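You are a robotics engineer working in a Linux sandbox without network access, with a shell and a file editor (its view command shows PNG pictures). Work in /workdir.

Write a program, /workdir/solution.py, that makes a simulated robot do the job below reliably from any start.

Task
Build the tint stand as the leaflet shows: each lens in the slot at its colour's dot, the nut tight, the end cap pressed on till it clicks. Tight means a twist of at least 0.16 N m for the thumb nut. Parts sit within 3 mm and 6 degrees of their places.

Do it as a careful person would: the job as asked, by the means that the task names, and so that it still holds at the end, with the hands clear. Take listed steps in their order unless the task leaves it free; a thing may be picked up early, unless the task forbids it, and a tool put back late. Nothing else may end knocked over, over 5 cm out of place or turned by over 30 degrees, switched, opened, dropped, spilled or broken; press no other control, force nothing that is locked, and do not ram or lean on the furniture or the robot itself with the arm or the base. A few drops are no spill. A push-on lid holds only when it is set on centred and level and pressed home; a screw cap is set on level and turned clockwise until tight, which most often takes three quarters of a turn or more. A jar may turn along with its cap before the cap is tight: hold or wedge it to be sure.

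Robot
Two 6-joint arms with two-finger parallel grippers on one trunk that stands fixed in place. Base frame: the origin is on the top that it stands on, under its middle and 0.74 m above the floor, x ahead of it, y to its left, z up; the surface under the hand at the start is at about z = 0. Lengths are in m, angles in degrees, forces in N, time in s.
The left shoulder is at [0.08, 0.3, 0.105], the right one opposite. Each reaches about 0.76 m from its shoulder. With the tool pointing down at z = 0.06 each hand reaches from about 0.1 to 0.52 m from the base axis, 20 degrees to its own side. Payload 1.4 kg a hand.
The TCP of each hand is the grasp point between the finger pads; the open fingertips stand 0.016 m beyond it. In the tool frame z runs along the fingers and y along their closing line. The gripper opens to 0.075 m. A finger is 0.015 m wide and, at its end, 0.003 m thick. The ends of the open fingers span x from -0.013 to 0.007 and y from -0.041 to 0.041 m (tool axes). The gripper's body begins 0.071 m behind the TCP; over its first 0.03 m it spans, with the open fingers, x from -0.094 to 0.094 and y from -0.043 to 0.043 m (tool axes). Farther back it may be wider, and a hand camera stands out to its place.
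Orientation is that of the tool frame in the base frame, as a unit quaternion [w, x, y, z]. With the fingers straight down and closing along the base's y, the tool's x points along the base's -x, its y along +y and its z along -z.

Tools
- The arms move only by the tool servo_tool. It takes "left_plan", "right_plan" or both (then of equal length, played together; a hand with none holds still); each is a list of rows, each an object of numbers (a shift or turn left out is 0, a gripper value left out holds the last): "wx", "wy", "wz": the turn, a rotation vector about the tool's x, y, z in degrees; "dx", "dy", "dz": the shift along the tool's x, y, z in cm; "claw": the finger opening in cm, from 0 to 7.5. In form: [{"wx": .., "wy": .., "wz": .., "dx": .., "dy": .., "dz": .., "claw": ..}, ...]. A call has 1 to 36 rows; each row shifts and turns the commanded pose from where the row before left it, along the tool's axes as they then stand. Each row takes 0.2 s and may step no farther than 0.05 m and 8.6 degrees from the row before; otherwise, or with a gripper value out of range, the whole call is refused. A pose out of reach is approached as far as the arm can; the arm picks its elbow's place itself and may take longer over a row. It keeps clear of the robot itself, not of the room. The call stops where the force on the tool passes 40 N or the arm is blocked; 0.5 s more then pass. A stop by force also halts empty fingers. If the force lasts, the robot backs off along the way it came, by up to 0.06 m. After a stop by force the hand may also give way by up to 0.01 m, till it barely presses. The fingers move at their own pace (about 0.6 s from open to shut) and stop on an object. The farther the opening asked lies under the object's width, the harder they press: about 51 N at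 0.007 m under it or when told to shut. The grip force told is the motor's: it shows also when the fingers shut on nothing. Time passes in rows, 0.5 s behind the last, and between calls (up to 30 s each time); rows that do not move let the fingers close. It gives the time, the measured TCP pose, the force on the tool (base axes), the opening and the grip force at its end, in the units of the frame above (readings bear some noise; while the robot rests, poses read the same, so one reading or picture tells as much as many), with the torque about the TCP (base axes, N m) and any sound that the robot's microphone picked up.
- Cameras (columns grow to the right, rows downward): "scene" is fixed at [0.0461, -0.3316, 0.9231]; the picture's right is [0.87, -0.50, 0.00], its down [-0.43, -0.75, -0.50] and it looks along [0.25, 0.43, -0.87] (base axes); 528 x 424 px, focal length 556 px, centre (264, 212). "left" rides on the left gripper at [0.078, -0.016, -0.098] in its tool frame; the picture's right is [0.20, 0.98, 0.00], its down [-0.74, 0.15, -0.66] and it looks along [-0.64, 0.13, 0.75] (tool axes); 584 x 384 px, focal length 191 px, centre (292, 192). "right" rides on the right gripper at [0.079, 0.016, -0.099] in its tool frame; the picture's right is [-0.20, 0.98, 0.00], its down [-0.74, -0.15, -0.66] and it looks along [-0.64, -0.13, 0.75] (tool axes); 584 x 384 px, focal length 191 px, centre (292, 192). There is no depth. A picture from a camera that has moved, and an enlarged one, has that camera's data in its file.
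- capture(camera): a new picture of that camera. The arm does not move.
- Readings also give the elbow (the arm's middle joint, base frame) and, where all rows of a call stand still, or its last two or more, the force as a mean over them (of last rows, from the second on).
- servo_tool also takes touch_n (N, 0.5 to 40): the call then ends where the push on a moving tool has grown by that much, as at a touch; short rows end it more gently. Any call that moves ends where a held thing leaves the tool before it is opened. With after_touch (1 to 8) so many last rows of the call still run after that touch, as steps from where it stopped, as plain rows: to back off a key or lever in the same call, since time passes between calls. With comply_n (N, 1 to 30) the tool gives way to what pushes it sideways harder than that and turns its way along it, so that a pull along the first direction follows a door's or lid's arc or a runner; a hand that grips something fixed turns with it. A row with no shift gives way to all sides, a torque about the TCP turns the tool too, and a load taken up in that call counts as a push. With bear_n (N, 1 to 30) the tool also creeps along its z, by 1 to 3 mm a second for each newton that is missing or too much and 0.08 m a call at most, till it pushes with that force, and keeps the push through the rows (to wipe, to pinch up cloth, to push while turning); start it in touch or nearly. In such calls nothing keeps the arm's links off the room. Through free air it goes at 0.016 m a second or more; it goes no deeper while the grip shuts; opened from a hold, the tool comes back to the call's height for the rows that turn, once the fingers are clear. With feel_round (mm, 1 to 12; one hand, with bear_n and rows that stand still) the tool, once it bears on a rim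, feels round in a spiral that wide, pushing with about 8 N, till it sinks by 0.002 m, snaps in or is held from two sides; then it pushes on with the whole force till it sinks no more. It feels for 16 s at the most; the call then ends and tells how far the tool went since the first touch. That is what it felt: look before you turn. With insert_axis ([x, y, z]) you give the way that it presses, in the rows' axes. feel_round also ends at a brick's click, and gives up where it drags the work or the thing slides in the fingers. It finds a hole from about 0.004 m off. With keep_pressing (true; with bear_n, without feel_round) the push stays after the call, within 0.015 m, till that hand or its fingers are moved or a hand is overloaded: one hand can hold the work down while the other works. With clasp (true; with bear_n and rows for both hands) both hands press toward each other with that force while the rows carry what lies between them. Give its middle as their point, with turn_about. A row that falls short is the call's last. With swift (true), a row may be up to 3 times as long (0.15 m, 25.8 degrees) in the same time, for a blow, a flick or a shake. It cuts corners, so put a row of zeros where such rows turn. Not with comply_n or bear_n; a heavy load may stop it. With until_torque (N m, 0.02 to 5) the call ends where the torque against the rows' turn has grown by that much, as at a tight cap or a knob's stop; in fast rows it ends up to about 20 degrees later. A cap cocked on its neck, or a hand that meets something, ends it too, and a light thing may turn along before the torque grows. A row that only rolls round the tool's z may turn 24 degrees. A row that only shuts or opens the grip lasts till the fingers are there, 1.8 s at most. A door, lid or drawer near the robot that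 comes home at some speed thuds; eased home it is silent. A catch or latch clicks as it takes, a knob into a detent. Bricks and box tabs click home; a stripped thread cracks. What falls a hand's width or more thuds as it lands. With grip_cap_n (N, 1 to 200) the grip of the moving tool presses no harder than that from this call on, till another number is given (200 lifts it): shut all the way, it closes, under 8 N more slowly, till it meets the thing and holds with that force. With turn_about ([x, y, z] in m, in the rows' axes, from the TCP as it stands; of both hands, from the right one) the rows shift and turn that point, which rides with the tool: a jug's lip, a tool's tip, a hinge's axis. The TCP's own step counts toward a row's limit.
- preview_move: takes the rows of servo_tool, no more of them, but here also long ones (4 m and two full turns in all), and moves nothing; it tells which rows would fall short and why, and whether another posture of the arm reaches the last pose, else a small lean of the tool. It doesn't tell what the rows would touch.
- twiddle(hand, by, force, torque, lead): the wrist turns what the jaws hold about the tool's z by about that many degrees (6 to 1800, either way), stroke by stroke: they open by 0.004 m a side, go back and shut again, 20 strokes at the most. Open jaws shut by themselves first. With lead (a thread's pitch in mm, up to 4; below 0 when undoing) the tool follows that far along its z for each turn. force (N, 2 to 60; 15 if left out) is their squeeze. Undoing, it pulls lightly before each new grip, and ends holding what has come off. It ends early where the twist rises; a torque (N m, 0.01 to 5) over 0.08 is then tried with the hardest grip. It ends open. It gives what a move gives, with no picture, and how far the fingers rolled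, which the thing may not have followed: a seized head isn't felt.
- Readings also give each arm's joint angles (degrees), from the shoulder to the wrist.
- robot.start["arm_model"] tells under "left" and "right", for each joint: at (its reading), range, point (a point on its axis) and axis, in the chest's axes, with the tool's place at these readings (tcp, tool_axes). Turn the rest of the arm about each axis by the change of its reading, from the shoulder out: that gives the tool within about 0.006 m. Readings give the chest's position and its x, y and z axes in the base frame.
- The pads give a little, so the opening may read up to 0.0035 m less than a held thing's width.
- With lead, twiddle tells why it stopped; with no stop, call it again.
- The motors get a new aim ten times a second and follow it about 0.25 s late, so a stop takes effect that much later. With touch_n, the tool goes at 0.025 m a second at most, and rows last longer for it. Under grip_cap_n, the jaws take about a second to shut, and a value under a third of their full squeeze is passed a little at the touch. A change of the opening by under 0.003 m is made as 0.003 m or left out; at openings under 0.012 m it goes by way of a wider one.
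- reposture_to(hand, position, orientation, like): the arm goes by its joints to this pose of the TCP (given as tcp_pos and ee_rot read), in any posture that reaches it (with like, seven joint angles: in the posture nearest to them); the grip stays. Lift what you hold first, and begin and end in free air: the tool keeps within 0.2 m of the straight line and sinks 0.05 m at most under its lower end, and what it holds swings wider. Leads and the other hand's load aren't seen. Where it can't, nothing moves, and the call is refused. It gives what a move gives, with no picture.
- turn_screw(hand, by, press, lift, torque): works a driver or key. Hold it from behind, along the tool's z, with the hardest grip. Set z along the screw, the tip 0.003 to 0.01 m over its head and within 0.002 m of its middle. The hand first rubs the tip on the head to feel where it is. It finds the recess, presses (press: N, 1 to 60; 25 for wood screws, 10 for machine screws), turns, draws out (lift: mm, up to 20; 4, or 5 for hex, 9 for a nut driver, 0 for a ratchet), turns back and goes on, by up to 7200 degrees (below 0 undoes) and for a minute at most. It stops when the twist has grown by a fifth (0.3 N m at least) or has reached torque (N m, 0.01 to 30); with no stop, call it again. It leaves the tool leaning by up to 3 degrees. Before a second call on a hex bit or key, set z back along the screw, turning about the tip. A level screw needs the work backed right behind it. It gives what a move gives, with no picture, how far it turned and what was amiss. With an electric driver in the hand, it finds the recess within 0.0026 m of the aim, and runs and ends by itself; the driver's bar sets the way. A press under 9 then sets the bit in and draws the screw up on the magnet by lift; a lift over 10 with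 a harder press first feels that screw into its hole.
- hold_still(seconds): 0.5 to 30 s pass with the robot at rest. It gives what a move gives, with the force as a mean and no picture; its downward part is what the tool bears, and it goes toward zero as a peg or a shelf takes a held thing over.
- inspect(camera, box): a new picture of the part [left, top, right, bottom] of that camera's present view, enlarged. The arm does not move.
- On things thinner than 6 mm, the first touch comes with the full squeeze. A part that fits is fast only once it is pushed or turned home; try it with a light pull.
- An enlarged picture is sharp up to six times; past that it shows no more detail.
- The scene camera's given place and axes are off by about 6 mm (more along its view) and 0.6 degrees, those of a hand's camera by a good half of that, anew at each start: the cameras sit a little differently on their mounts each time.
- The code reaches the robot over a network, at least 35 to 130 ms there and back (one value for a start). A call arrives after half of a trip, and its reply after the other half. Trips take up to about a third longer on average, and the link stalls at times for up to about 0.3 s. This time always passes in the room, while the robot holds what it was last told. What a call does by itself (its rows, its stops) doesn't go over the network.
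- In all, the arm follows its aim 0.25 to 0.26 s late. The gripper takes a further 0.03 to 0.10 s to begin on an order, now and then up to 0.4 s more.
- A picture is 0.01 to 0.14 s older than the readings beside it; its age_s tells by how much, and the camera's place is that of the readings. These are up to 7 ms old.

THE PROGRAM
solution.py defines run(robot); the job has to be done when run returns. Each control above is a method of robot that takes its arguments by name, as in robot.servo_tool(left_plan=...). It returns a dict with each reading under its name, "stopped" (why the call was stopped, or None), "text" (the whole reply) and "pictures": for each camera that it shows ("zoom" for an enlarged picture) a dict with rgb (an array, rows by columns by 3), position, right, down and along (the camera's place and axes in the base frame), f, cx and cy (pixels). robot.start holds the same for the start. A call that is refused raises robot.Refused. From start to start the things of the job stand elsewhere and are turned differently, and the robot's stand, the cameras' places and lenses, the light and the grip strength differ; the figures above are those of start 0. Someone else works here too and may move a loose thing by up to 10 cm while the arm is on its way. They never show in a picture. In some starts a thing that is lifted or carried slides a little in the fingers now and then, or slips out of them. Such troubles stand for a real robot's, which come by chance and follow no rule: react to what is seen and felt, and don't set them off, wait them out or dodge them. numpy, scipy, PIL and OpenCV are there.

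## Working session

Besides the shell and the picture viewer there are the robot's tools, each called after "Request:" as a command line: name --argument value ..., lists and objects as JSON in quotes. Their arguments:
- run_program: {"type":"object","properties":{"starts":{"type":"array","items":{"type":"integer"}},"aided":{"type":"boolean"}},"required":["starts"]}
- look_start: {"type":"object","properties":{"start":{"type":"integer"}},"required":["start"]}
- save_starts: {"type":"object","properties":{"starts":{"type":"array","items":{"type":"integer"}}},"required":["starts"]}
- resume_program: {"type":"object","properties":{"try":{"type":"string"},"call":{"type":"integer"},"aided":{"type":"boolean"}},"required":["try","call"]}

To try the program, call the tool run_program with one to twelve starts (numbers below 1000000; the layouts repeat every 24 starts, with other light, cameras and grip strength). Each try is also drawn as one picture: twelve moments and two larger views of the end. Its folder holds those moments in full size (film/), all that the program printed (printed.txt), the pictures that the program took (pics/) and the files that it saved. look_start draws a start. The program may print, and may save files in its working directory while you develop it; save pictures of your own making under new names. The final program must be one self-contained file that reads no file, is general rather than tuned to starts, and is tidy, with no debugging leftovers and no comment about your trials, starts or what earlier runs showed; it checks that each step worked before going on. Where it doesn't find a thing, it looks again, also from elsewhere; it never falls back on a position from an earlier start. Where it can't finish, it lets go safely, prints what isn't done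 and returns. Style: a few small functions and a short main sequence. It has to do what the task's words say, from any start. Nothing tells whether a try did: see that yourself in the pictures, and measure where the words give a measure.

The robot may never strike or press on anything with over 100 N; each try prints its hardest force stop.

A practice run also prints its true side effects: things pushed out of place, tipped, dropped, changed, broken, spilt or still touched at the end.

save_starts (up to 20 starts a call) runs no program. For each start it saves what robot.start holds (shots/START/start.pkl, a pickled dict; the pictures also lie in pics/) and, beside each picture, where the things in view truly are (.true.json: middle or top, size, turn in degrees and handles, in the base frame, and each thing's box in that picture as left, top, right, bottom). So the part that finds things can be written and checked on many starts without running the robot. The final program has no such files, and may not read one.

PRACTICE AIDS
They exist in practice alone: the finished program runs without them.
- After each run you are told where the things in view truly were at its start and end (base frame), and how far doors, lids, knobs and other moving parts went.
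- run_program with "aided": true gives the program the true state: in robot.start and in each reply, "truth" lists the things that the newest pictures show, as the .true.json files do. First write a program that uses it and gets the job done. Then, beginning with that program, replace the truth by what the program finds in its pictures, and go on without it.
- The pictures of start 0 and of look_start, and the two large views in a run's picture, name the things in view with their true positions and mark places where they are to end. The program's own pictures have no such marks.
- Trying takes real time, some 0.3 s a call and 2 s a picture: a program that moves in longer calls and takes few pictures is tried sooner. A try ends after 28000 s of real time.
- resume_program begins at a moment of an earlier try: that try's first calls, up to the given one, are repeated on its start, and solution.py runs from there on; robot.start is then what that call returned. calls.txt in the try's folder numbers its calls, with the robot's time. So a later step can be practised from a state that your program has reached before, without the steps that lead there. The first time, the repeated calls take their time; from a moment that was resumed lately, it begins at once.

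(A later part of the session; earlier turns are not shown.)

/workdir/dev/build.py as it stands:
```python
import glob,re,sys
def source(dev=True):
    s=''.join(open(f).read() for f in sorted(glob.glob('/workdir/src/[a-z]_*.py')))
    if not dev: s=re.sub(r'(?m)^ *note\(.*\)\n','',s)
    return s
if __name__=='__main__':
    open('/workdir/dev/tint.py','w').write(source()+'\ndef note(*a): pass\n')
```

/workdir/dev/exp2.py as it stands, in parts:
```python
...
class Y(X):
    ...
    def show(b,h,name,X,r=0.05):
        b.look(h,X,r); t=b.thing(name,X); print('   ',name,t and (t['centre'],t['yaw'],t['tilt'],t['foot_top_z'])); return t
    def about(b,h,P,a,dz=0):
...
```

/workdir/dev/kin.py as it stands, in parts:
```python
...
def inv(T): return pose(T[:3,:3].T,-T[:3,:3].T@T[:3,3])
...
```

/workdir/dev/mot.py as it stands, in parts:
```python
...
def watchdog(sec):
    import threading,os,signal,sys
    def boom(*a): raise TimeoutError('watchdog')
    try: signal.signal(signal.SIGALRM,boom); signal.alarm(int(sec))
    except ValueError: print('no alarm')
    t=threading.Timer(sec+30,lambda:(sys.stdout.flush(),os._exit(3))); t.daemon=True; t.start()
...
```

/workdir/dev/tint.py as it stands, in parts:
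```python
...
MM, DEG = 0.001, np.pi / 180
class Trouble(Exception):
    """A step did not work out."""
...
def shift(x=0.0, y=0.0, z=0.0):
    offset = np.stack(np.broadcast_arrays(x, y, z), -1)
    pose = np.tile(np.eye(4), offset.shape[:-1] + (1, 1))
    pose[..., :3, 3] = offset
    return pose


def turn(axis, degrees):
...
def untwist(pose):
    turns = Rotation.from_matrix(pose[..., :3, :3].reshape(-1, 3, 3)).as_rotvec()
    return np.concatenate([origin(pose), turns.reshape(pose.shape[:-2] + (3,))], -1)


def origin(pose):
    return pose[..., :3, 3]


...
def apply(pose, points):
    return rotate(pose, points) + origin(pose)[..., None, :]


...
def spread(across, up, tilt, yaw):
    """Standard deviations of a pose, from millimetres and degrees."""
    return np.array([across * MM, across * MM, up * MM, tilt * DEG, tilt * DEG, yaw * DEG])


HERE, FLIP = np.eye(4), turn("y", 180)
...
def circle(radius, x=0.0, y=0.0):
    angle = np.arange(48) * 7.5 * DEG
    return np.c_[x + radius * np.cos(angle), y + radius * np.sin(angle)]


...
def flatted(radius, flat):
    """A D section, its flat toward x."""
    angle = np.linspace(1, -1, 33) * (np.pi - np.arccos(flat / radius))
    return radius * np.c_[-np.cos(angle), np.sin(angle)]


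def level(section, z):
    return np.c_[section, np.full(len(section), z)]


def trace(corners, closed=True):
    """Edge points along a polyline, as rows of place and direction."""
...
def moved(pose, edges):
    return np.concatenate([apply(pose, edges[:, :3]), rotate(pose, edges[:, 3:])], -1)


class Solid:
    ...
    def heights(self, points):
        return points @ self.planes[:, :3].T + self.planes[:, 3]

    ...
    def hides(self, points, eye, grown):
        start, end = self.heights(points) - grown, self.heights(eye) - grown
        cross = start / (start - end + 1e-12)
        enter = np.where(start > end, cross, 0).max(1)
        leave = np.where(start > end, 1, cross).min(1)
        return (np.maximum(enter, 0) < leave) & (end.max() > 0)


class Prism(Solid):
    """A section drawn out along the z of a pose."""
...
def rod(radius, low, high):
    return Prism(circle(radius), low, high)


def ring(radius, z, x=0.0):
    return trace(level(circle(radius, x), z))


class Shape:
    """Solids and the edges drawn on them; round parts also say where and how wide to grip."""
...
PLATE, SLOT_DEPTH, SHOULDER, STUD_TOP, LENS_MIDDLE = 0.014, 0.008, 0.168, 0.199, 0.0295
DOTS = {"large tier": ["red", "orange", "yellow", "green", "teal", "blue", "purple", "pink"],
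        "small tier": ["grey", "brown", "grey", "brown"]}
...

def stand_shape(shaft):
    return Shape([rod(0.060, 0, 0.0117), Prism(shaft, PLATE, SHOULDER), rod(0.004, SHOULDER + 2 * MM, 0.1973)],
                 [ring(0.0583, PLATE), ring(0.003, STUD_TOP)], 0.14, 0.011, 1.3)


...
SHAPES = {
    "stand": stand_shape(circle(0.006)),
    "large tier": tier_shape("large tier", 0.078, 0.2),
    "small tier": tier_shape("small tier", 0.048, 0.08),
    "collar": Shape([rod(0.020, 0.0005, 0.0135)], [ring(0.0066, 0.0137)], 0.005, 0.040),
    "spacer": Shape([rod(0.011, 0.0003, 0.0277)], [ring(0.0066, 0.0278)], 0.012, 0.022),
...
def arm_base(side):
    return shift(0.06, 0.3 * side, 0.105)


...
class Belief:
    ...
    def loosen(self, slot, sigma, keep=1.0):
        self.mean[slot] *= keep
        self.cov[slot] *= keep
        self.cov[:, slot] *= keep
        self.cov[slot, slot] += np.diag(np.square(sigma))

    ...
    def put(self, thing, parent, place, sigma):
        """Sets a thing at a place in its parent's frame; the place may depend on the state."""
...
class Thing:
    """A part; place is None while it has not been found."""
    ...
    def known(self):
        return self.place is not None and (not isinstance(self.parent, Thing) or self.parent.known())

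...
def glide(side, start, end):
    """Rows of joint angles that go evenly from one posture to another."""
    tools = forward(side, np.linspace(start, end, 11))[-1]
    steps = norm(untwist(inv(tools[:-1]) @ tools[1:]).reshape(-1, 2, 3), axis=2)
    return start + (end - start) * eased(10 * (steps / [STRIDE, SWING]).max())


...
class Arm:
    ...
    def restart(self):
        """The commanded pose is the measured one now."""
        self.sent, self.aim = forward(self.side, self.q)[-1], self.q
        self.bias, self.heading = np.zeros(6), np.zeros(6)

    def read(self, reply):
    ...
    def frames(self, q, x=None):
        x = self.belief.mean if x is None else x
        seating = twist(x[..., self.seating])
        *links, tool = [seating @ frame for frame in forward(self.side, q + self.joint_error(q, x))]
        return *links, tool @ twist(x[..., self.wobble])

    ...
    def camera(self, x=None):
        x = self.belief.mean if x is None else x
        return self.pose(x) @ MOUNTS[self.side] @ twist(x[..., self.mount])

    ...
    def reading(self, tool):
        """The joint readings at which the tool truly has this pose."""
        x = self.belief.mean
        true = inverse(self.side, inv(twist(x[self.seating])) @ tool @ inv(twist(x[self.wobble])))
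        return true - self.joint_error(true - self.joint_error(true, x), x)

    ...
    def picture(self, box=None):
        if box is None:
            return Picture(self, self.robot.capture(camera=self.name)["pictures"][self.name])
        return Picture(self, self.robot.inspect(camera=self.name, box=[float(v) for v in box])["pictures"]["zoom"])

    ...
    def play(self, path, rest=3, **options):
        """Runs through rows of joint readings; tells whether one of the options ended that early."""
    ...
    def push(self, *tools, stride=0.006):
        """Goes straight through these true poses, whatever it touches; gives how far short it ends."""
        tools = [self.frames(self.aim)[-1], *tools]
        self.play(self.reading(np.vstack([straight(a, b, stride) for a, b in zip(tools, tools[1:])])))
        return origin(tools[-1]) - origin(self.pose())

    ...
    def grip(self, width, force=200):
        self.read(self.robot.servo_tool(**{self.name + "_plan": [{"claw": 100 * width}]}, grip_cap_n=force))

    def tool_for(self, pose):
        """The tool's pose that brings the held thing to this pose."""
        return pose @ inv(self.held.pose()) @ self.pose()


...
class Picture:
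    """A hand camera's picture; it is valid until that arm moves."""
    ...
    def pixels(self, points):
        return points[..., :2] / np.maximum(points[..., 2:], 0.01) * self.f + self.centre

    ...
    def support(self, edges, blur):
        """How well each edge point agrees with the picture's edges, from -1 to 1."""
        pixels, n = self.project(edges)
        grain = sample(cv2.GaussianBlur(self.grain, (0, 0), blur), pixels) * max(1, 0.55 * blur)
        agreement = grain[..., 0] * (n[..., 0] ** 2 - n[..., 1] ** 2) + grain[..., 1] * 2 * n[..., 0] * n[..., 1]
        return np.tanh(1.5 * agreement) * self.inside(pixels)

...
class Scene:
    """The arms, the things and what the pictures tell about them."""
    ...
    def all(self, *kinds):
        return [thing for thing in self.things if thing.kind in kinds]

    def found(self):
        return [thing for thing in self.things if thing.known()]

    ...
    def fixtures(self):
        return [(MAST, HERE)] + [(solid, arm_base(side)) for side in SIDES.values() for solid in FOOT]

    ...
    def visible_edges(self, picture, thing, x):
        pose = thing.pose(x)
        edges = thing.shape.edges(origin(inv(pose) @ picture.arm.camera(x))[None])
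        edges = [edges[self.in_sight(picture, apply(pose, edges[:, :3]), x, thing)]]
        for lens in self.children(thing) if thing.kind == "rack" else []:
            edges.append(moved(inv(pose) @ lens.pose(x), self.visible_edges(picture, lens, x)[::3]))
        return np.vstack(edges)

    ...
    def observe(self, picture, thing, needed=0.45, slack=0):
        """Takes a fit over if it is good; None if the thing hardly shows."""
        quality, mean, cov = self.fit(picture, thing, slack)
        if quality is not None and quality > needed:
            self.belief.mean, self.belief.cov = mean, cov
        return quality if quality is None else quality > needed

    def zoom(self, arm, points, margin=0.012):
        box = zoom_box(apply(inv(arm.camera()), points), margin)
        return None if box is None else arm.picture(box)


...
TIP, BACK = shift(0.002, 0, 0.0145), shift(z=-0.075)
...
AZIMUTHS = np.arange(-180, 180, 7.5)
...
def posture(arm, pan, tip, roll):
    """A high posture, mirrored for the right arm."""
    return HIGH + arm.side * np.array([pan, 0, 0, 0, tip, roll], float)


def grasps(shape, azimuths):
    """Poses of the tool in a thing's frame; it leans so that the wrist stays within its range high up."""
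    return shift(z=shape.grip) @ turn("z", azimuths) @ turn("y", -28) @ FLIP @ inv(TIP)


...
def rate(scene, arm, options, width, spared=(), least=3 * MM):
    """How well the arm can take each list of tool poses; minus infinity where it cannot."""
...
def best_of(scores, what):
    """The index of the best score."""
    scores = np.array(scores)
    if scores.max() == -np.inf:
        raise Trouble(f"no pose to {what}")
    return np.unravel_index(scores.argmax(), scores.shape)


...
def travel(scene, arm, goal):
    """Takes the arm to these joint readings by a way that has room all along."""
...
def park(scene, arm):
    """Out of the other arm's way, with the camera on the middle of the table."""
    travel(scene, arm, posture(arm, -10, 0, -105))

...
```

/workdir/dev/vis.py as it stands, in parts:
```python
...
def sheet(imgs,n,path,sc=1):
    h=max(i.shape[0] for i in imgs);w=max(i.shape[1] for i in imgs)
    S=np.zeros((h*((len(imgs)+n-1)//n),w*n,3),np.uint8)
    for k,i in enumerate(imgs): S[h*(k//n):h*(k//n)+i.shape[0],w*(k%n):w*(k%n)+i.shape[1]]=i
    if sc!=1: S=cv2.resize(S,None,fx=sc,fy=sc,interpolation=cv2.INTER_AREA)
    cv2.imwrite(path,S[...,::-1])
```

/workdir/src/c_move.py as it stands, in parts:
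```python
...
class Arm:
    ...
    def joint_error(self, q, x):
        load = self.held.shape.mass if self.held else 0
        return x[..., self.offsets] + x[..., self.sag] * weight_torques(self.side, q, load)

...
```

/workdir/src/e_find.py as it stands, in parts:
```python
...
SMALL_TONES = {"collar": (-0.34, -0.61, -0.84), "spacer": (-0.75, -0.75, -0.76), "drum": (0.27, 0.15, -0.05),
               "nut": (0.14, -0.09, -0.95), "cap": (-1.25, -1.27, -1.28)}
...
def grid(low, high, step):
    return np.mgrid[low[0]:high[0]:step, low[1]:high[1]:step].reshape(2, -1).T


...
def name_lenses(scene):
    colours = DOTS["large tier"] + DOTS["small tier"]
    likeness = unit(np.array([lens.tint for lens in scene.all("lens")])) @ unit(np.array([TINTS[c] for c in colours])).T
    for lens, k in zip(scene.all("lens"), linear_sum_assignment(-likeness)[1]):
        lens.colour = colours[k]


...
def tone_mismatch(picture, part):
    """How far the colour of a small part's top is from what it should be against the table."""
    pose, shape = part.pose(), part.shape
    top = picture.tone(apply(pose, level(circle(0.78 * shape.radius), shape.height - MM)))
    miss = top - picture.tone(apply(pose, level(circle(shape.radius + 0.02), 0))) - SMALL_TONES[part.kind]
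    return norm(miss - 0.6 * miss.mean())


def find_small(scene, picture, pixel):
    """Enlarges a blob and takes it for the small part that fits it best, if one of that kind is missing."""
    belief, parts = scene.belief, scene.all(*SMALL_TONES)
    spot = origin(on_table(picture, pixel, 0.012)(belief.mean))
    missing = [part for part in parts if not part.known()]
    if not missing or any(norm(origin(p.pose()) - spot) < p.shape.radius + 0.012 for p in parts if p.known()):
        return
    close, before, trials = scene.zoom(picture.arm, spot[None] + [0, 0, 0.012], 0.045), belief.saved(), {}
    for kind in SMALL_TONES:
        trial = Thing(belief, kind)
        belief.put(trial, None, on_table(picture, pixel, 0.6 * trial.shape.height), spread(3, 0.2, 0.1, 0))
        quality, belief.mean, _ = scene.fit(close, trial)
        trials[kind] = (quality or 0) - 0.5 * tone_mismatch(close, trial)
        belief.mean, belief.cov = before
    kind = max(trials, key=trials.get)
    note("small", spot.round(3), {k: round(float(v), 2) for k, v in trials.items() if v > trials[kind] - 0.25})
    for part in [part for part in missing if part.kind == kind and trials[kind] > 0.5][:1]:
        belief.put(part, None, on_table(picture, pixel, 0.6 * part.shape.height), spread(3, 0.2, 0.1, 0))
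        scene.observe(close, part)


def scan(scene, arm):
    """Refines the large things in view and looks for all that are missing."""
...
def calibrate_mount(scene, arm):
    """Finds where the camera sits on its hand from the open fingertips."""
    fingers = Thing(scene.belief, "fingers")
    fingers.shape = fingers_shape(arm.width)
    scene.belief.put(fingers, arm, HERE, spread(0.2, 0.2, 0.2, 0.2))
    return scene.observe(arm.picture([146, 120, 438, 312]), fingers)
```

View /workdir/pics/m2.png

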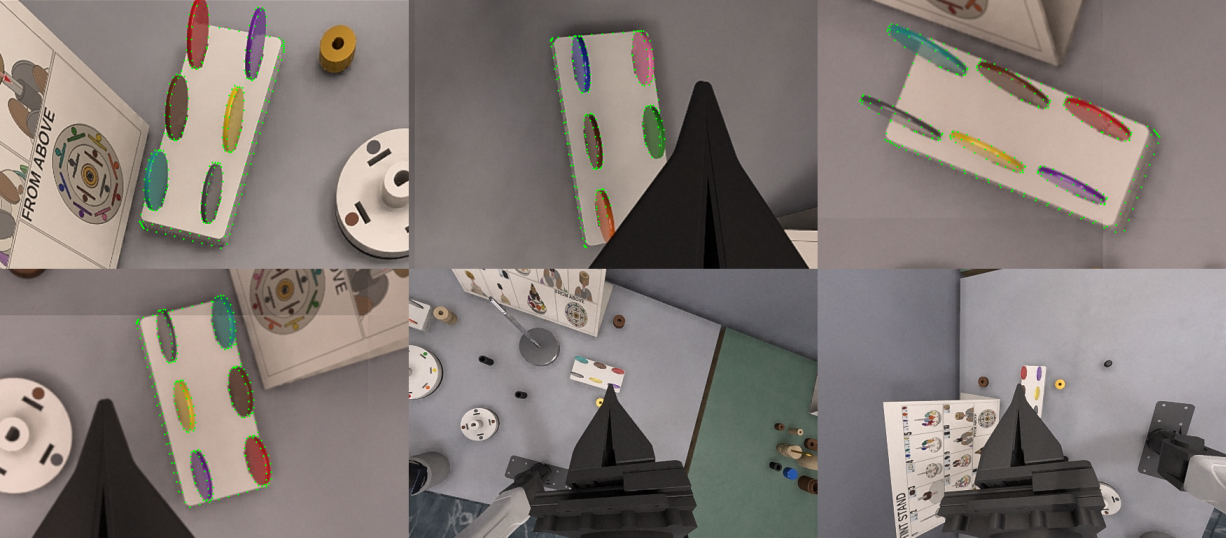

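```bash
cd /workdir && python - <<'E'
s=open('src/e_find.py').read()
s=s.replace('''        trial = Thing(belief, kind)
''','''        trial = Thing(belief, kind)
        scene.things.append(trial)
''').replace('''0.5 * tone_mismatch(close, trial)
''','''0.5 * tone_mismatch(close, scene.things.pop())
''').replace("trials[kind] > 0.5]","trials[kind] > 0.55]")
open('src/e_find.py','w').write(s)
E
cat > src/g_handle.py <<'E'


# ---------------------------------------------------------------- looking round, picking up, setting down

LOOKOUTS = [(45, -35, 105), (-5, -35, 105), (-5, 35, -105), (20, -15, 80), (-25, -30, 85), (15, 20, -85)]
IN_HAND = spread(1.2, 1.2, 1.5, 1.5)


def wake(scene):
    """Lifts the hands off the table and finds how their cameras sit."""
    for arm in scene.arms:
        x, y, _ = origin(arm.pose())
        arm.play(glide(arm.side, arm.q, arm.reading(shift(x, y, 0.28) @ turn("y", -30) @ FLIP)))
        park(scene, arm)
        for width in 0.075, 0.035:
            arm.grip(width)
            calibrate_mount(scene, arm)


def missing(scene):
    return [thing for thing in scene.things if not thing.known() or thing.kind == "lens" and not thing.tint.any()]


def survey(scene, thorough=False):
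    """Looks from high up, and again from elsewhere, until everything is found."""
    for count, lookouts in enumerate([LOOKOUTS[:3], LOOKOUTS[3:], LOOKOUTS]):
        for arm in scene.arms:
            for lookout in lookouts:
                if missing(scene) or thorough and count == 0:
                    arm.grip(0.013)
                    travel(scene, arm, posture(arm, *lookout + scene.random.normal(0, 3 * count, 3)))
                    scan(scene, arm)
            park(scene, arm)
    if missing(scene):
        raise Trouble("cannot find the " + ", ".join(map(str, missing(scene))))


def look(scene, arm, *things, around=None):
    """Takes one enlarged picture and fits these things to it: True, False or None (hidden) for each."""
    around = np.vstack([apply(thing.pose(), thing.shape.corners) for thing in things]) if around is None else around
    picture = scene.zoom(arm, around)
    return [picture and scene.observe(picture, thing) for thing in things]


def confirm(scene, arm, thing):
    """Refines where a thing stands; if it has gone from there, it counts as lost."""
    for each in [thing.parent, thing] if thing.parent else [thing]:
        if look(scene, arm, each) == [False]:
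            scene.belief.loosen(each.slot, spread(5, 0, 0, 3))
            if look(scene, arm, each) != [True]:
                each.place = None
                raise Trouble(f"the {each} is not where it was")


def opening(thing):
    return min(thing.shape.width + (0.016 if thing.kind == "lens" else 0.026), 0.075)


def rate_grasps(scene, arm, thing, poses):
    tools = thing.pose() @ poses
    return rate(scene, arm, [tools, tools @ shift(z=-0.035), tools @ BACK, shift(z=0.03) @ tools], opening(thing), [thing, thing.parent])


def pick(scene, arm, thing, grasp):
    """Grips a thing with the tool at this pose in its frame, and lifts it a little."""
    arm.grip(opening(thing))
    travel(scene, arm, arm.reading(thing.pose() @ grasp @ BACK))
    for back in 0.025, 0:
        before = origin(thing.pose())
        confirm(scene, arm, thing)
        if norm(origin(thing.pose()) - before) > 0.02:
            raise Trouble(f"the {thing} has moved")
        arm.reach(thing.pose() @ grasp @ shift(z=-back), within=0.002)
    arm.grip(0)
    if abs(arm.width - thing.shape.width + MM) > 0.0024:
        let_go(arm, thing)
        raise Trouble(f"missed the {thing}")
    scene.belief.put(thing, arm, inv(grasp), IN_HAND * (thing.shape.width > 0.01 or [1, 0.25, 1, 0.4, 1, 0.4]))
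    arm.held = thing
    arm.reach(shift(z=0.03) @ arm.pose(), 0.01, 0.005)
    check_hold(scene, arm)


def check_hold(scene, arm):
    """Measures how the held thing sits in the fingers."""
    if look(scene, arm, arm.held) == [False]:
        scene.belief.loosen(arm.held.slot, 4 * IN_HAND)
        if look(scene, arm, arm.held) == [False]:
            raise Trouble(f"the {arm.held} does not sit right in the hand")


def let_go(arm, thing, width=None):
    arm.held = None
    arm.grip(width or opening(thing))
    arm.restart() if False else None
    arm.reach(arm.frames(arm.aim)[-1] @ BACK, 0.012, 0.01)


def bearing(pose):
    return np.arctan2(pose[..., 1, 0], pose[..., 0, 0]) / DEG


def set_down(scene, arm, place):
    """Stands the held thing on the table at this pose."""
    thing = arm.held
    travel(scene, arm, arm.reading(arm.tool_for(shift(z=0.03) @ place)))
    check_hold(scene, arm)
    arm.reach(arm.tool_for(shift(z=0.005) @ place), 0.01, 0.0015)
    arm.push(arm.tool_for(shift(z=-0.002) @ place), stride=0.003)
    spot = origin(thing.pose())
    scene.belief.put(thing, None, lambda x: shift(*np.moveaxis(origin(thing.pose(x)), -1, 0)[:2]) @ turn("z", bearing(thing.pose(x))),
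                     spread(2, 0.2, 0.1, 3))
    let_go(arm, thing)
    confirm(scene, arm, thing)


def rate_places(scene, arm, tools, thing):
    return rate(scene, arm, [tools, shift(z=0.03) @ tools, tools @ BACK], opening(thing), [thing])


def carry_to(scene, thing, spot, yaws=AZIMUTHS):
    """Moves a thing to a spot on the table, where it may have any of these yaws."""
    poses, places = grasps(thing.shape, AZIMUTHS), shift(*spot) @ turn("z", yaws)
    steps = np.round((AZIMUTHS[:, None] + yaws + 180) / 7.5).astype(int) % len(AZIMUTHS)
    scores = [rate_grasps(scene, arm, thing, poses)[:, None] + rate_places(scene, arm, shift(*spot) @ poses, thing)[steps]
              for arm in scene.arms]
    a, g, y = best_of(scores, f"move the {thing}")
    pick(scene, scene.arms[a], thing, poses[g])
    set_down(scene, scene.arms[a], places[y])
    return scene.arms[a]


def free_gap(scene, spots, needs):
    """For each spot, the least room left to the things listed with the distance they need from it."""
    gaps = [np.ones(len(spots))]
    for solids, need in needs:
        for solid, pose in solids:
            gaps.append(solid.heights(apply(inv(pose), level(spots, 0.006))).max(1) - need)
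    return np.min(gaps, 0)


def set_up_stand(scene):
    """Brings the stand to where both arms reach it well, after moving parts that are in the way."""
    stand, spots = scene.stand, grid((0.17, -0.06), (0.281, 0.061), 0.01)
    parts = scene.all(*DOTS, *SMALL_TONES)
    gaps = [free_gap(scene, spots, [(part.solids()[:1], 0.078 if part.kind in ("collar", "large tier") else 0.115)]) for part in parts]
    fixed = free_gap(scene, spots, [(thing.solids()[:1], 0.15) for thing in scene.all("rack", "leaflet")])
    reach = np.hypot(spots[:, 0] - 0.06, abs(spots[:, 1]) + 0.3)
    cost = (np.array(gaps) < 0).sum(0) + 40 * np.maximum(reach - 0.35, 0) - 100 * np.minimum(fixed, 0) + 5 * abs(spots[:, 0] - 0.22)
    best = cost.argmin()
    note("station", spots[best], cost[best], [str(p) for p, gap in zip(parts, gaps) if gap[best] < 0])
    for part, gap in zip(parts, gaps):
        if gap[best] < 0:
            park(scene, carry_to(scene, part, vacant_spot(scene, part, spots[best])))
    if norm(origin(stand.pose())[:2] - spots[best]) > 0.015:
        park(scene, carry_to(scene, stand, spots[best]))


def vacant_spot(scene, part, station):
    """A free spot on the table near a part and well away from the station."""
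    spots, size = grid((0.16, -0.5), (0.46, 0.5), 0.02), part.shape.radius
    others = [pair for thing in scene.found() if thing is not part for pair in thing.solids()[:1]] + scene.fixtures()
    room = np.minimum(free_gap(scene, spots, [(others, size)]), norm(spots - station, axis=1) - 0.1 - size)
    beyond = abs(norm(spots - [0.06, 0.3 * np.sign(origin(part.pose())[1])], axis=1) - 0.3)
    return spots[(np.minimum(room, 0.06) - 0.1 * norm(spots - origin(part.pose())[:2], axis=1) - np.maximum(beyond - 0.1, 0)).argmax()]
E
sed -i '/arm.restart() if False else None/d; /^    spot = origin(thing.pose())$/d' src/g_handle.py
sed -i 's/\[ring(0.0583, PLATE), ring(0.003, STUD_TOP)\], 0.14, 0.011, 1.3)/[ring(0.0583, PLATE), ring(0.003, STUD_TOP)], 0.13, 0.0108, 1.3)/' src/a_base.py
cat > dev/harness.py <<'E'
"""dev harness: logs, overlays, checkpoints"""
import sys,os,pickle,time,json,traceback
sys.path.insert(0,'/workdir/dev')
os.environ['OMP_NUM_THREADS']='1'; os.environ['OPENBLAS_NUM_THREADS']='1'
import tint; from tint import *
from mot import watchdog
cv2.setNumThreads(1)
np.set_printoptions(precision=4,suppress=True,linewidth=200)
LOG=None; G={'n':0,'t':0,'truth':[],'pic':0,'t0':time.time(),'scene':None}
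def note(*a):
    print('[%d %.0fs]'%(G['n'],G['t']),*a,file=LOG,flush=True)
tint.note=note
NAMES={'stand':'spindle base','collar':'foot collar','large tier':'large tier','small tier':'small tier','lens':'sample lens','spacer':'tier spacer','drum':'name drum','nut':'thumb nut','cap':'end cap','rack':'sample holder'}
def centre(thing,x=None):
    return apply(thing.pose(x),np.array([[0,0,thing.shape.height/2]]))[0]
def truth_of(thing,x=None):
    c=centre(thing,x); T=[t for t in G['truth'] if NAMES.get(thing.kind,'?') in t['name']]
    return min(T,key=lambda t:norm(np.array(t['centre'])-c)) if T else None
def terr(thing,x=None):
    t=truth_of(thing,x)
    if t is None: return ''
    return 'err %s dyaw %.0f tilt %s z %s'%(((centre(thing,x)-t['centre'])*1000).round(1),(bearing(thing.pose(x))-t['yaw']+90+180)%360-180,t['tilt'],t['foot_top_z'])
class Wrap:
    def __init__(s,robot): s._r=robot; s.start=robot.start; s.Refused=robot.Refused
    def __getattr__(s,name):
        f=getattr(s._r,name)
        def call(**k):
            r=f(**k); G['n']+=1; G['t']=r.get('time',G['t'])
            if r.get('truth') is not None: G['truth']=r['truth']
            h=[l for l in r.get('text','').split('\n') if 'heard' in l]
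            if h: note(*h)
            return r
        return call
def draw(scene,picture,thing,x,text):
    im=picture.rgb.copy()
    e=scene.visible_edges(picture,thing,x); u=picture.pixels(apply(inv(picture.arm.camera(x))@thing.pose(x),e[:,:3]))
    for a in u.round().astype(int): cv2.circle(im,tuple(a.tolist()),1,(0,255,0),-1)
    cv2.putText(im,text,(4,20),0,.6,(255,0,0),2); return im
_fit=Scene.fit
def fit(scene,picture,thing,*a):
    before=thing.pose()
    q,x,P=_fit(scene,picture,thing,*a)
    if thing in scene.things and (q or 0)>(.4 if G.get('survey') else -1):
        G['pic']+=1; name='%04d_%03d_%s'%(G['n'],G['pic'],thing.kind.replace(' ','_'))
        note('  fit',picture.arm.name,thing,q and round(q,2),'moved',(untwist(inv(before)@thing.pose(x))*np.repeat([1000,1/DEG],3)).round(1),terr(thing,x))
        if q is not None: cv2.imwrite('ov/'+name+'.jpg',draw(scene,picture,thing,x,'%d %s %.2f'%(G['n'],thing,q))[...,::-1])
    return q,x,P
Scene.fit=fit
def traced(name,quiet=False):
    f=getattr(tint,name)
    def g(*a,**k):
        note(name,*[str(getattr(v,'name',v)) for v in a if isinstance(v,(Thing,Arm,str))])
        old=G.get('survey'); G['survey']=quiet or old
        try: return f(*a,**k)
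        except Trouble as e: note('!! Trouble in',name,e); raise
        finally: G['survey']=old
    setattr(tint,name,g)
def checkpoint(scene,tag,extra=None):
    R=[a.robot for a in scene.arms]; rep=[a.reply for a in scene.arms]
    for a in scene.arms: a.robot=None; a.reply={k:v for k,v in a.reply.items() if k!='pictures'}
    pickle.dump((scene,G['n'],extra),open('ck_%d.pkl'%G['n'],'wb')); note('CHECKPOINT',G['n'],tag,'real %.0f cpu %.0f'%(time.time()-G['t0'],time.process_time()))
    for a,r,p in zip(scene.arms,R,rep): a.robot=r; a.reply=p
def restore(robot,path):
    scene,n,extra=pickle.load(open(path,'rb')); G['n']=n
    for a in scene.arms: a.robot=robot
    for t in scene.things:
        if t.kind!='stand': t.shape=SHAPES[t.kind]
    return scene
def begin(robot,sec):
    global LOG
    watchdog(sec); LOG=open('log.txt','w'); os.makedirs('ov',exist_ok=True)
    for n in ('pick','set_down','park','carry_to','thread','seat_lens','screw_on','press_on','let_go','recover'):
        if hasattr(tint,n): traced(n)
    traced('survey',True)
    return Wrap(robot)
E
cat > solution.py <<'E'
import sys; sys.path.insert(0,'/workdir/dev')
from harness import *
def run(robot):
    robot=begin(robot,1500)
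    scene=Scene(robot); tint.wake(scene); tint.survey(scene,True); name_lenses(scene)
    note([l.colour for l in scene.all('lens')]); checkpoint(scene,'surveyed')
    tint.set_up_stand(scene); checkpoint(scene,'stand')
    out=[]; stand=scene.stand
    for arm in scene.arms:
        arm.grip(.075)
        az=np.degrees(np.arctan2(*(origin(stand.pose())-origin(arm_base(arm.side)))[1::-1]))
        for da in (-35,0,35):
            T=shift(*origin(stand.pose()))@grasps(stand.shape,az+da)@BACK
            travel(scene,arm,arm.reading(T)); look(scene,arm,stand)
            p=scene.zoom(arm,apply(stand.pose(),np.array([[0,0,.15],[0,0,.2]])),.005)
            out.append(dict(rgb=p.rgb,f=p.f,c=p.centre,pose=inv(arm.camera())@stand.pose(),yaw=bearing(stand.pose()),truth=truth_of(stand)))
        tint.park(scene,arm)
    pickle.dump(out,open('flat.pkl','wb')); checkpoint(scene,'end')
E
python dev/build.py && python -c "
import sys; sys.path.insert(0,'dev'); import harness"
```

```text
(no output)
```

Request:
run_program --starts '[11,9,10]' --aided true

```text
start 11: the program ran to its end; ended at 264 s after 159 calls; force stops 0; side effects: none; picture: runs/032_start11/film.png
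truly, at the start (base frame, m): spindle base middle [0.198, -0.064, 0.1], turned 13.0 degrees; foot collar middle [0.562, -0.278, 0.007], turned 144.0 degrees; sample lens middle [0.447, -0.359, 0.031], turned -90.0 degrees; sample lens middle [0.422, 0.254, 0.031], turned -103.0 degrees; sample lens middle [0.399, -0.301, 0.031], turned -90.0 degrees; sample lens middle [0.482, 0.299, 0.031], turned -103.0 degrees; sample lens middle [0.447, -0.243, 0.031], turned -90.0 degrees; sample lens middle [0.449, 0.367, 0.031], turned -103.0 degrees; sample lens middle [0.399, -0.359, 0.031], turned -90.0 degrees; sample lens middle [0.496, 0.356, 0.031], turned -103.0 degrees; large tier middle [0.216, 0.155, 0.015], turned -27.0 degrees; sample lens middle [0.399, -0.243, 0.031], turned -90.0 degrees; sample lens middle [0.436, 0.31, 0.031], turned -103.0 degrees; sample lens middle [0.469, 0.243, 0.031], turned -103.0 degrees; sample lens middle [0.447, -0.301, 0.031], turned -90.0 degrees; small tier middle [0.23, -0.33, 0.015], turned -124.0 degrees
truly, at the end (base frame, m): spindle base middle [0.223, 0.005, 0.1], turned 13.0 degrees; foot collar middle [0.562, -0.278, 0.007], turned 144.0 degrees; sample lens middle [0.447, -0.359, 0.031], turned -90.0 degrees; sample lens middle [0.422, 0.254, 0.031], turned -103.0 degrees; sample lens middle [0.399, -0.301, 0.031], turned -90.0 degrees; sample lens middle [0.447, -0.243, 0.031], turned -90.0 degrees; sample lens middle [0.399, -0.359, 0.031], turned -90.0 degrees; sample lens middle [0.496, 0.356, 0.031], turned -103.0 degrees; large tier middle [0.216, 0.155, 0.015], turned -27.0 degrees; sample lens middle [0.399, -0.243, 0.031], turned -90.0 degrees; sample lens middle [0.469, 0.243, 0.031], turned -103.0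 degrees; sample lens middle [0.447, -0.301, 0.031], turned -90.0 degrees; small tier middle [0.23, -0.33, 0.015], turned -124.0 degrees; tier spacer middle [0.379, -0.09, 0.014], turned 113.0 degrees; name drum middle [0.431, 0.095, 0.013], turned 15.0 degrees; thumb nut middle [0.342, -0.368, 0.008], turned -9.0 degrees

start 9: the program ran to its end; ended at 300 s after 159 calls; force stops 0; side effects: none; picture: runs/032_start9/film.png
truly, at the start (base frame, m): spindle base middle [0.442, -0.181, 0.1], turned -167.0 degrees; foot collar middle [0.61, -0.396, 0.007], turned 126.0 degrees; sample lens middle [0.438, -0.439, 0.031], turned -89.0 degrees; sample lens middle [0.393, 0.162, 0.031], turned -90.0 degrees; sample lens middle [0.389, -0.382, 0.031], turned -89.0 degrees; sample lens middle [0.441, 0.221, 0.031], turned -90.0 degrees; sample lens middle [0.436, -0.323, 0.031], turned -89.0 degrees; sample lens middle [0.393, 0.278, 0.031], turned -90.0 degrees; sample lens middle [0.39, -0.44, 0.031], turned -89.0 degrees; sample lens middle [0.441, 0.279, 0.031], turned -90.0 degrees; large tier middle [0.252, 0.135, 0.015], turned -68.0 degrees; sample lens middle [0.388, -0.324, 0.031], turned -89.0 degrees; sample lens middle [0.393, 0.22, 0.031], turned -90.0 degrees; sample lens middle [0.441, 0.163, 0.031], turned -90.0 degrees; sample lens middle [0.437, -0.381, 0.031], turned -89.0 degrees; small tier middle [0.163, -0.091, 0.015], turned -62.0 degrees
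truly, at the end (base frame, m): spindle base middle [0.203, -0.009, 0.1], turned -119.0 degrees; foot collar middle [0.61, -0.396, 0.007], turned 126.0 degrees; sample lens middle [0.438, -0.439, 0.031], turned -89.0 degrees; sample lens middle [0.393, 0.162, 0.031], turned -90.0 degrees; sample lens middle [0.389, -0.382, 0.031], turned -89.0 degrees; sample lens middle [0.441, 0.221, 0.031], turned -90.0 degrees; sample lens middle [0.436, -0.323, 0.031], turned -89.0 degrees; sample lens middle [0.393, 0.278, 0.031], turned -90.0 degrees; sample lens middle [0.39, -0.44, 0.031], turned -89.0 degrees; sample lens middle [0.441, 0.279, 0.031], turned -90.0 degrees; large tier middle [0.252, 0.135, 0.015], turned -68.0 degrees; sample lens middle [0.388, -0.324, 0.031], turned -89.0 degrees; sample lens middle [0.393, 0.22, 0.031], turned -90.0 degrees; sample lens middle [0.441, 0.163, 0.031], turned -90.0 degrees; sample lens middle [0.437, -0.381, 0.031], turned -89.0 degrees; small tier middle [0.259, -0.3, 0.015], turned -135.0 degrees

start 10: the program ran to its end; ended at 274 s after 138 calls; force stops 0; side effects: none; picture: runs/032_start10/film.png
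truly, at the start (base frame, m): spindle base middle [0.313, 0.17, 0.1], turned -77.0 degrees; foot collar middle [0.319, 0.042, 0.007], turned -128.0 degrees; sample lens middle [0.448, -0.183, 0.031], turned -93.0 degrees; sample lens middle [0.365, 0.336, 0.031], turned -92.0 degrees; sample lens middle [0.403, -0.123, 0.031], turned -93.0 degrees; sample lens middle [0.415, 0.393, 0.031], turned -92.0 degrees; sample lens middle [0.454, -0.067, 0.031], turned -93.0 degrees; sample lens middle [0.368, 0.452, 0.031], turned -92.0 degrees; sample lens middle [0.4, -0.181, 0.031], turned -93.0 degrees; sample lens middle [0.416, 0.451, 0.031], turned -92.0 degrees; large tier middle [0.142, 0.069, 0.015], turned 176.0 degrees; sample lens middle [0.406, -0.065, 0.031], turned -93.0 degrees; sample lens middle [0.367, 0.394, 0.031], turned -92.0 degrees; sample lens middle [0.413, 0.335, 0.031], turned -92.0 degrees; sample lens middle [0.451, -0.125, 0.031], turned -93.0 degrees; small tier middle [0.264, -0.104, 0.015], turned -137.0 degrees
truly, at the end (base frame, m): spindle base middle [0.174, 0.026, 0.1], turned -112.0 degrees; foot collar middle [0.319, 0.042, 0.007], turned -128.0 degrees; sample lens middle [0.448, -0.183, 0.031], turned -93.0 degrees; sample lens middle [0.365, 0.336, 0.031], turned -92.0 degrees; sample lens middle [0.403, -0.123, 0.031], turned -93.0 degrees; sample lens middle [0.415, 0.393, 0.031], turned -92.0 degrees; sample lens middle [0.454, -0.067, 0.031], turned -93.0 degrees; sample lens middle [0.368, 0.452, 0.031], turned -92.0 degrees; sample lens middle [0.4, -0.181, 0.031], turned -93.0 degrees; sample lens middle [0.416, 0.451, 0.031], turned -92.0 degrees; large tier middle [0.219, 0.42, 0.015], turned -134.0 degrees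; sample lens middle [0.406, -0.065, 0.031], turned -93.0 degrees; sample lens middle [0.367, 0.394, 0.031], turned -92.0 degrees; sample lens middle [0.413, 0.335, 0.031], turned -92.0 degrees; sample lens middle [0.451, -0.125, 0.031], turned -93.0 degrees; small tier middle [0.264, -0.104, 0.015], turned -137.0 degrees
```

```bash
cd /workdir; sed -n '/surveyed/,$p' runs/032_start9/log.txt | cut -c1-190; grep CHECK runs/032_start1*/log.txt; tail -3 runs/032_start9/calls.txt; python - <<'E'
import pickle,sys; sys.path.insert(0,'dev')
from vis import sheet
ims=[d['rgb'][:,150:434] for s in (9,10,11) for d in pickle.load(open(f'runs/032_start{s}/flat.pkl','rb'))]
sheet(ims,6,'pics/m2.png',.8)
E
```

```text
[97 184s] CHECKPOINT 97 surveyed real 151 cpu 35
[97 184s] station [ 0.2  -0.02] 1.0999999999999999 ['small tier']
[97 184s] carry_to small tier
[97 184s] pick right small tier
[100 190s]   fit right small tier 0.96 moved [ 1.3 -0.3  0.  -0.  -0.  -0.1] err [ 3.6 -0.4  0.2] dyaw -0 tilt 0 z [0.0, 0.03]
[102 192s]   fit right small tier 0.96 moved [-0.   0.1  0.  -0.  -0.  -0. ] err [ 3.6 -0.4  0.3] dyaw -0 tilt 0 z [0.0, 0.03]
[106 198s]   fit right small tier 0.96 moved [-0.1 -0.1  1.3 -0.3  0.1  0.1] err [ 3.  -0.5  1.1] dyaw -0 tilt 0 z [0.03, 0.061]
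[106 198s] set_down right
[108 204s]   fit right small tier 0.95 moved [-0.  0.  0. -0. -0. -0.] err [ 0.8 -1.2 -1.3] dyaw -1 tilt 1 z [0.029, 0.061]
[111 210s] let_go right small tier
[114 215s]   fit right small tier 0.96 moved [-0.1 -1.9 -0.   0.1 -0.   0.1] err [ 1.4  0.2 -0.1] dyaw 0 tilt 0 z [0.0, 0.03]
[114 215s] park right
[116 225s] carry_to stand
[116 225s] pick right stand
[119 232s]   fit right stand 0.58 moved [-0.   0.1 -0.   0.   0.   0. ] err [ 4.  -0.8 -0.6] dyaw -103 tilt 0 z [0.0, 0.199]
[121 234s]   fit right stand 0.35 moved [ 0.   0.1 -0.  -0.   0.  -0. ] err [ 4.1 -0.7 -0.6] dyaw -103 tilt 0 z [0.0, 0.199]
[122 234s]   fit right stand 0.61 moved [-0.9 -2.2 -0.  -0.   0.   0.6] err [ 3.1 -3.  -0.6] dyaw -102 tilt 0 z [0.0, 0.199]
[128 244s]   fit right stand 0.63 moved [ 3.9  2.4  1.4  0.3 -2.  -0.2] err [-7.2 -5.4 -8.2] dyaw -105 tilt 1 z [0.025, 0.226]
[128 244s] set_down right
[130 249s]   fit right stand 0.65 moved [ 0.8  0.  -0.4 -0.1  0.4 -0. ] err [ 0.8 -9.3 -6.7] dyaw -106 tilt 2 z [0.036, 0.239]
[132 254s] let_go right stand
[136 261s]   fit right stand 0.61 moved [13.5  1.6  0.1  0.1 -0.   0.7] err [ 5.3 -1.2 -0.4] dyaw -105 tilt 0 z [0.0, 0.199]
[136 261s] park right
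[137 265s] CHECKPOINT 137 stand real 209 cpu 38
[140 270s]   fit left stand 0.74 moved [-0.8  0.1 -0.   0.   0.   1.2] err [ 4.7 -1.6 -0.4] dyaw -104 tilt 0 z [0.0, 0.199]
[143 274s]   fit left stand 0.8 moved [0.9 0.2 0.  0.  0.  0.1] err [ 5.3 -0.8 -0.4] dyaw -104 tilt 0 z [0.0, 0.199]
[146 277s]   fit left stand 0.82 moved [ 0.2  0.   0.  -0.   0.   0.2] err [ 5.4 -0.6 -0.4] dyaw -103 tilt 0 z [0.0, 0.199]
[147 277s] park left
[151 289s]   fit right stand 0.84 moved [ 0.6  0.3  0.1  0.  -0.  -0.4] err [ 5.5 -0.1 -0.3] dyaw -104 tilt 0 z [0.0, 0.199]
[154 293s]   fit right stand 0.55 moved [ 0.2 -0.2  0.   0.  -0.   0.1] err [ 5.8 -0.1 -0.3] dyaw -104 tilt 0 z [0.0, 0.199]
[157 296s]   fit right stand 0.82 moved [ 0.2  0.   0.   0.  -0.  -0.2] err [ 5.9  0.  -0.3] dyaw -104 tilt 0 z [0.0, 0.199]
[158 296s] park right
[159 300s] CHECKPOINT 159 end real 233 cpu 40
runs/032_start10/log.txt:[74 148s] CHECKPOINT 74 surveyed real 114 cpu 26
runs/032_start10/log.txt:[116 237s] CHECKPOINT 116 stand real 183 cpu 31
runs/032_start10/log.txt:[138 274s] CHECKPOINT 138 end real 209 cpu 32
runs/032_start11/log.txt:[117 193s] CHECKPOINT 117 surveyed real 165 cpu 38
runs/032_start11/log.txt:[137 229s] CHECKPOINT 137 stand real 189 cpu 39
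runs/032_start11/log.txt:[159 264s] CHECKPOINT 159 end real 213 cpu 41
157 296.4 s inspect
158 296.6 s inspect
159 300.5 s servo_tool
```

View /workdir/pics/m2.png

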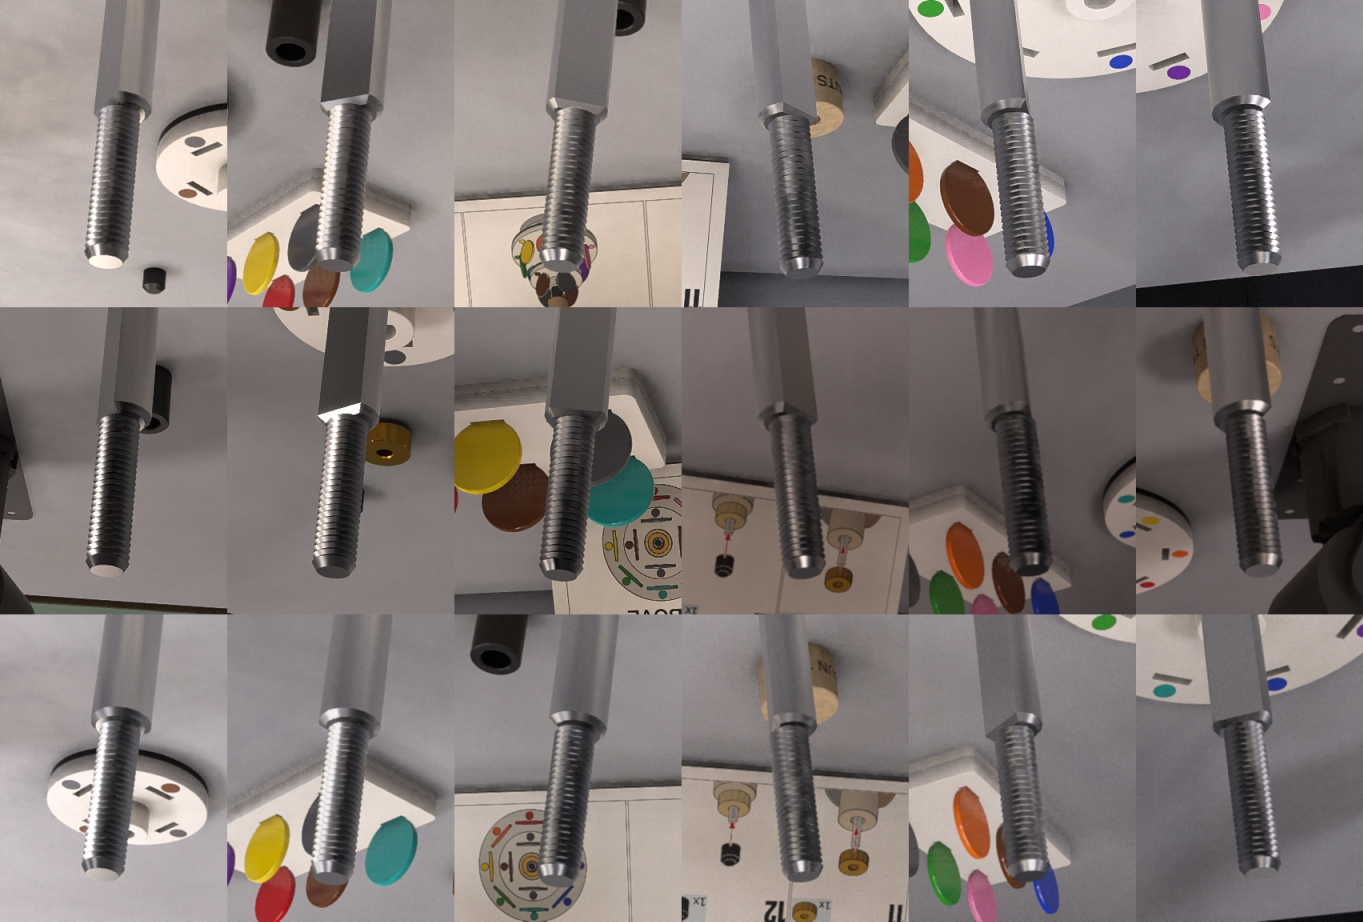

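```bash
cd /workdir && python - <<'E'
s=open('src/a_base.py').read()
s=s.replace('''def stand_shape(shaft):
    return Shape([rod(0.060, 0, 0.0117), Prism(shaft, PLATE, SHOULDER), rod(0.004, SHOULDER + 2 * MM, 0.1973)],
                 [ring(0.0583, PLATE), ring(0.003, STUD_TOP)], 0.13, 0.0108, 1.3)
''','''def stand_shape(flat=None):
    """The shaft counts as round until its flat has been found."""
    shaft = flatted(0.006, flat) if flat else circle(0.006)
    corners = [trace([[*shaft[i], PLATE], [*shaft[i], SHOULDER]], False) for i in (0, -1) if flat]
    return Shape([rod(0.060, 0, 0.0117), Prism(shaft, PLATE, SHOULDER), rod(0.0038, SHOULDER + 2 * MM, 0.1973)],
                 [ring(0.0583, PLATE), ring(0.003, STUD_TOP), *corners], 0.13, 0.0108, 1.3)
''').replace('"stand": stand_shape(circle(0.006)),','"stand": stand_shape(),\n    "keyed stand": stand_shape(0.0032),')
open('src/a_base.py','w').write(s)
s=open('src/c_move.py').read()
s=s.replace("load = self.held.shape.mass if self.held else 0","load = 0.35 * self.held.shape.mass if self.held else 0")
open('src/c_move.py','w').write(s)
E
python dev/build.py; cat > /tmp/fl.py <<'E'
import sys,pickle; sys.path.insert(0,'/workdir/dev')
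from tint import *
np.set_printoptions(precision=2,suppress=True,linewidth=200)
YAWS=np.arange(0,360,3)
def flat_votes(picture, pose, flat, blur, base):
    shape, votes = stand_shape(flat), []
    nudges = shift(np.linspace(-1.2, 1.2, 13) * MM)
    for turned in pose @ turn("z", YAWS):
        eye = origin(inv(turned))[None]
        edges = shape.edges(eye)
        edges = edges[(edges[:, 2] > 0.14) & (abs(edges[:, 5]) > 0.9)]
        edges = edges[~shape.solids[1].hides(edges[:, :3], eye, -0.15 * MM)]
        votes.append((picture.support(moved(nudges @ turned, edges), blur) - base).sum(1).max())
    return np.array(votes)
D={s:pickle.load(open(f'/workdir/runs/032_start{s}/flat.pkl','rb')) for s in (9,10,11)}
for flat,blur,base in (.0032,1.2,.4),(.0032,1.2,.7),(.0035,1.2,.5),(.0029,1.2,.5),(.0032,2,.6):
  for s in D:
    V=[]
    for d in D[s]:
        p=Picture(None,dict(rgb=d['rgb'],f=d['f'],cx=d['c'][0]+.5,cy=d['c'][1]+.5))
        V.append(flat_votes(p,d['pose']@turn('z',-d['yaw']),flat,blur,base))
    V=np.array(V); tr=d['truth']['yaw']-90; e=lambda v:int((YAWS[v.argmax()]-tr+180)%360-180)
    T=V.sum(0); far=abs((YAWS-YAWS[T.argmax()]+180)%360-180)>15
    print(flat,blur,base,s,'err',e(T),'lead %.1f'%(T.max()-T[far].max()),[e(v) for v in V])
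E
python /tmp/fl.py
```

```text
0.0032 1.2 0.4 9 err -1 lead 37.2 [-1, 2, -4, -1, -1, -7]
0.0032 1.2 0.4 10 err 1 lead 45.5 [1, 94, 112, -2, -2, 1]
0.0032 1.2 0.4 11 err -1 lead 24.8 [128, 53, -4, -1, 77, 125]
0.0032 1.2 0.7 9 err -1 lead 22.2 [53, -175, -148, -73, -1, -7]
0.0032 1.2 0.7 10 err 1 lead 32.6 [1, 94, 112, -2, -2, 1]
0.0032 1.2 0.7 11 err -1 lead 21.8 [29, 53, -4, 11, 77, 125]
0.0035 1.2 0.5 9 err -1 lead 33.1 [-1, -172, -133, -67, -4, -1]
0.0035 1.2 0.5 10 err 1 lead 34.2 [1, 88, 106, 1, -2, 4]
0.0035 1.2 0.5 11 err -1 lead 14.0 [-52, 59, -4, 5, 74, 119]
0.0029 1.2 0.5 9 err -1 lead 20.1 [59, -178, -148, -4, -1, -10]
0.0029 1.2 0.5 10 err 1 lead 36.0 [43, 4, 112, -2, 1, 1]
0.0029 1.2 0.5 11 err 2 lead 27.1 [29, 47, 2, 17, 83, 125]
0.0032 2 0.6 9 err -1 lead 20.2 [50, -175, -148, -73, -1, -7]
0.0032 2 0.6 10 err -2 lead 34.5 [1, 91, 112, -2, -2, 1]
0.0032 2 0.6 11 err -1 lead 14.9 [-46, 53, 2, 11, 77, 125]
```

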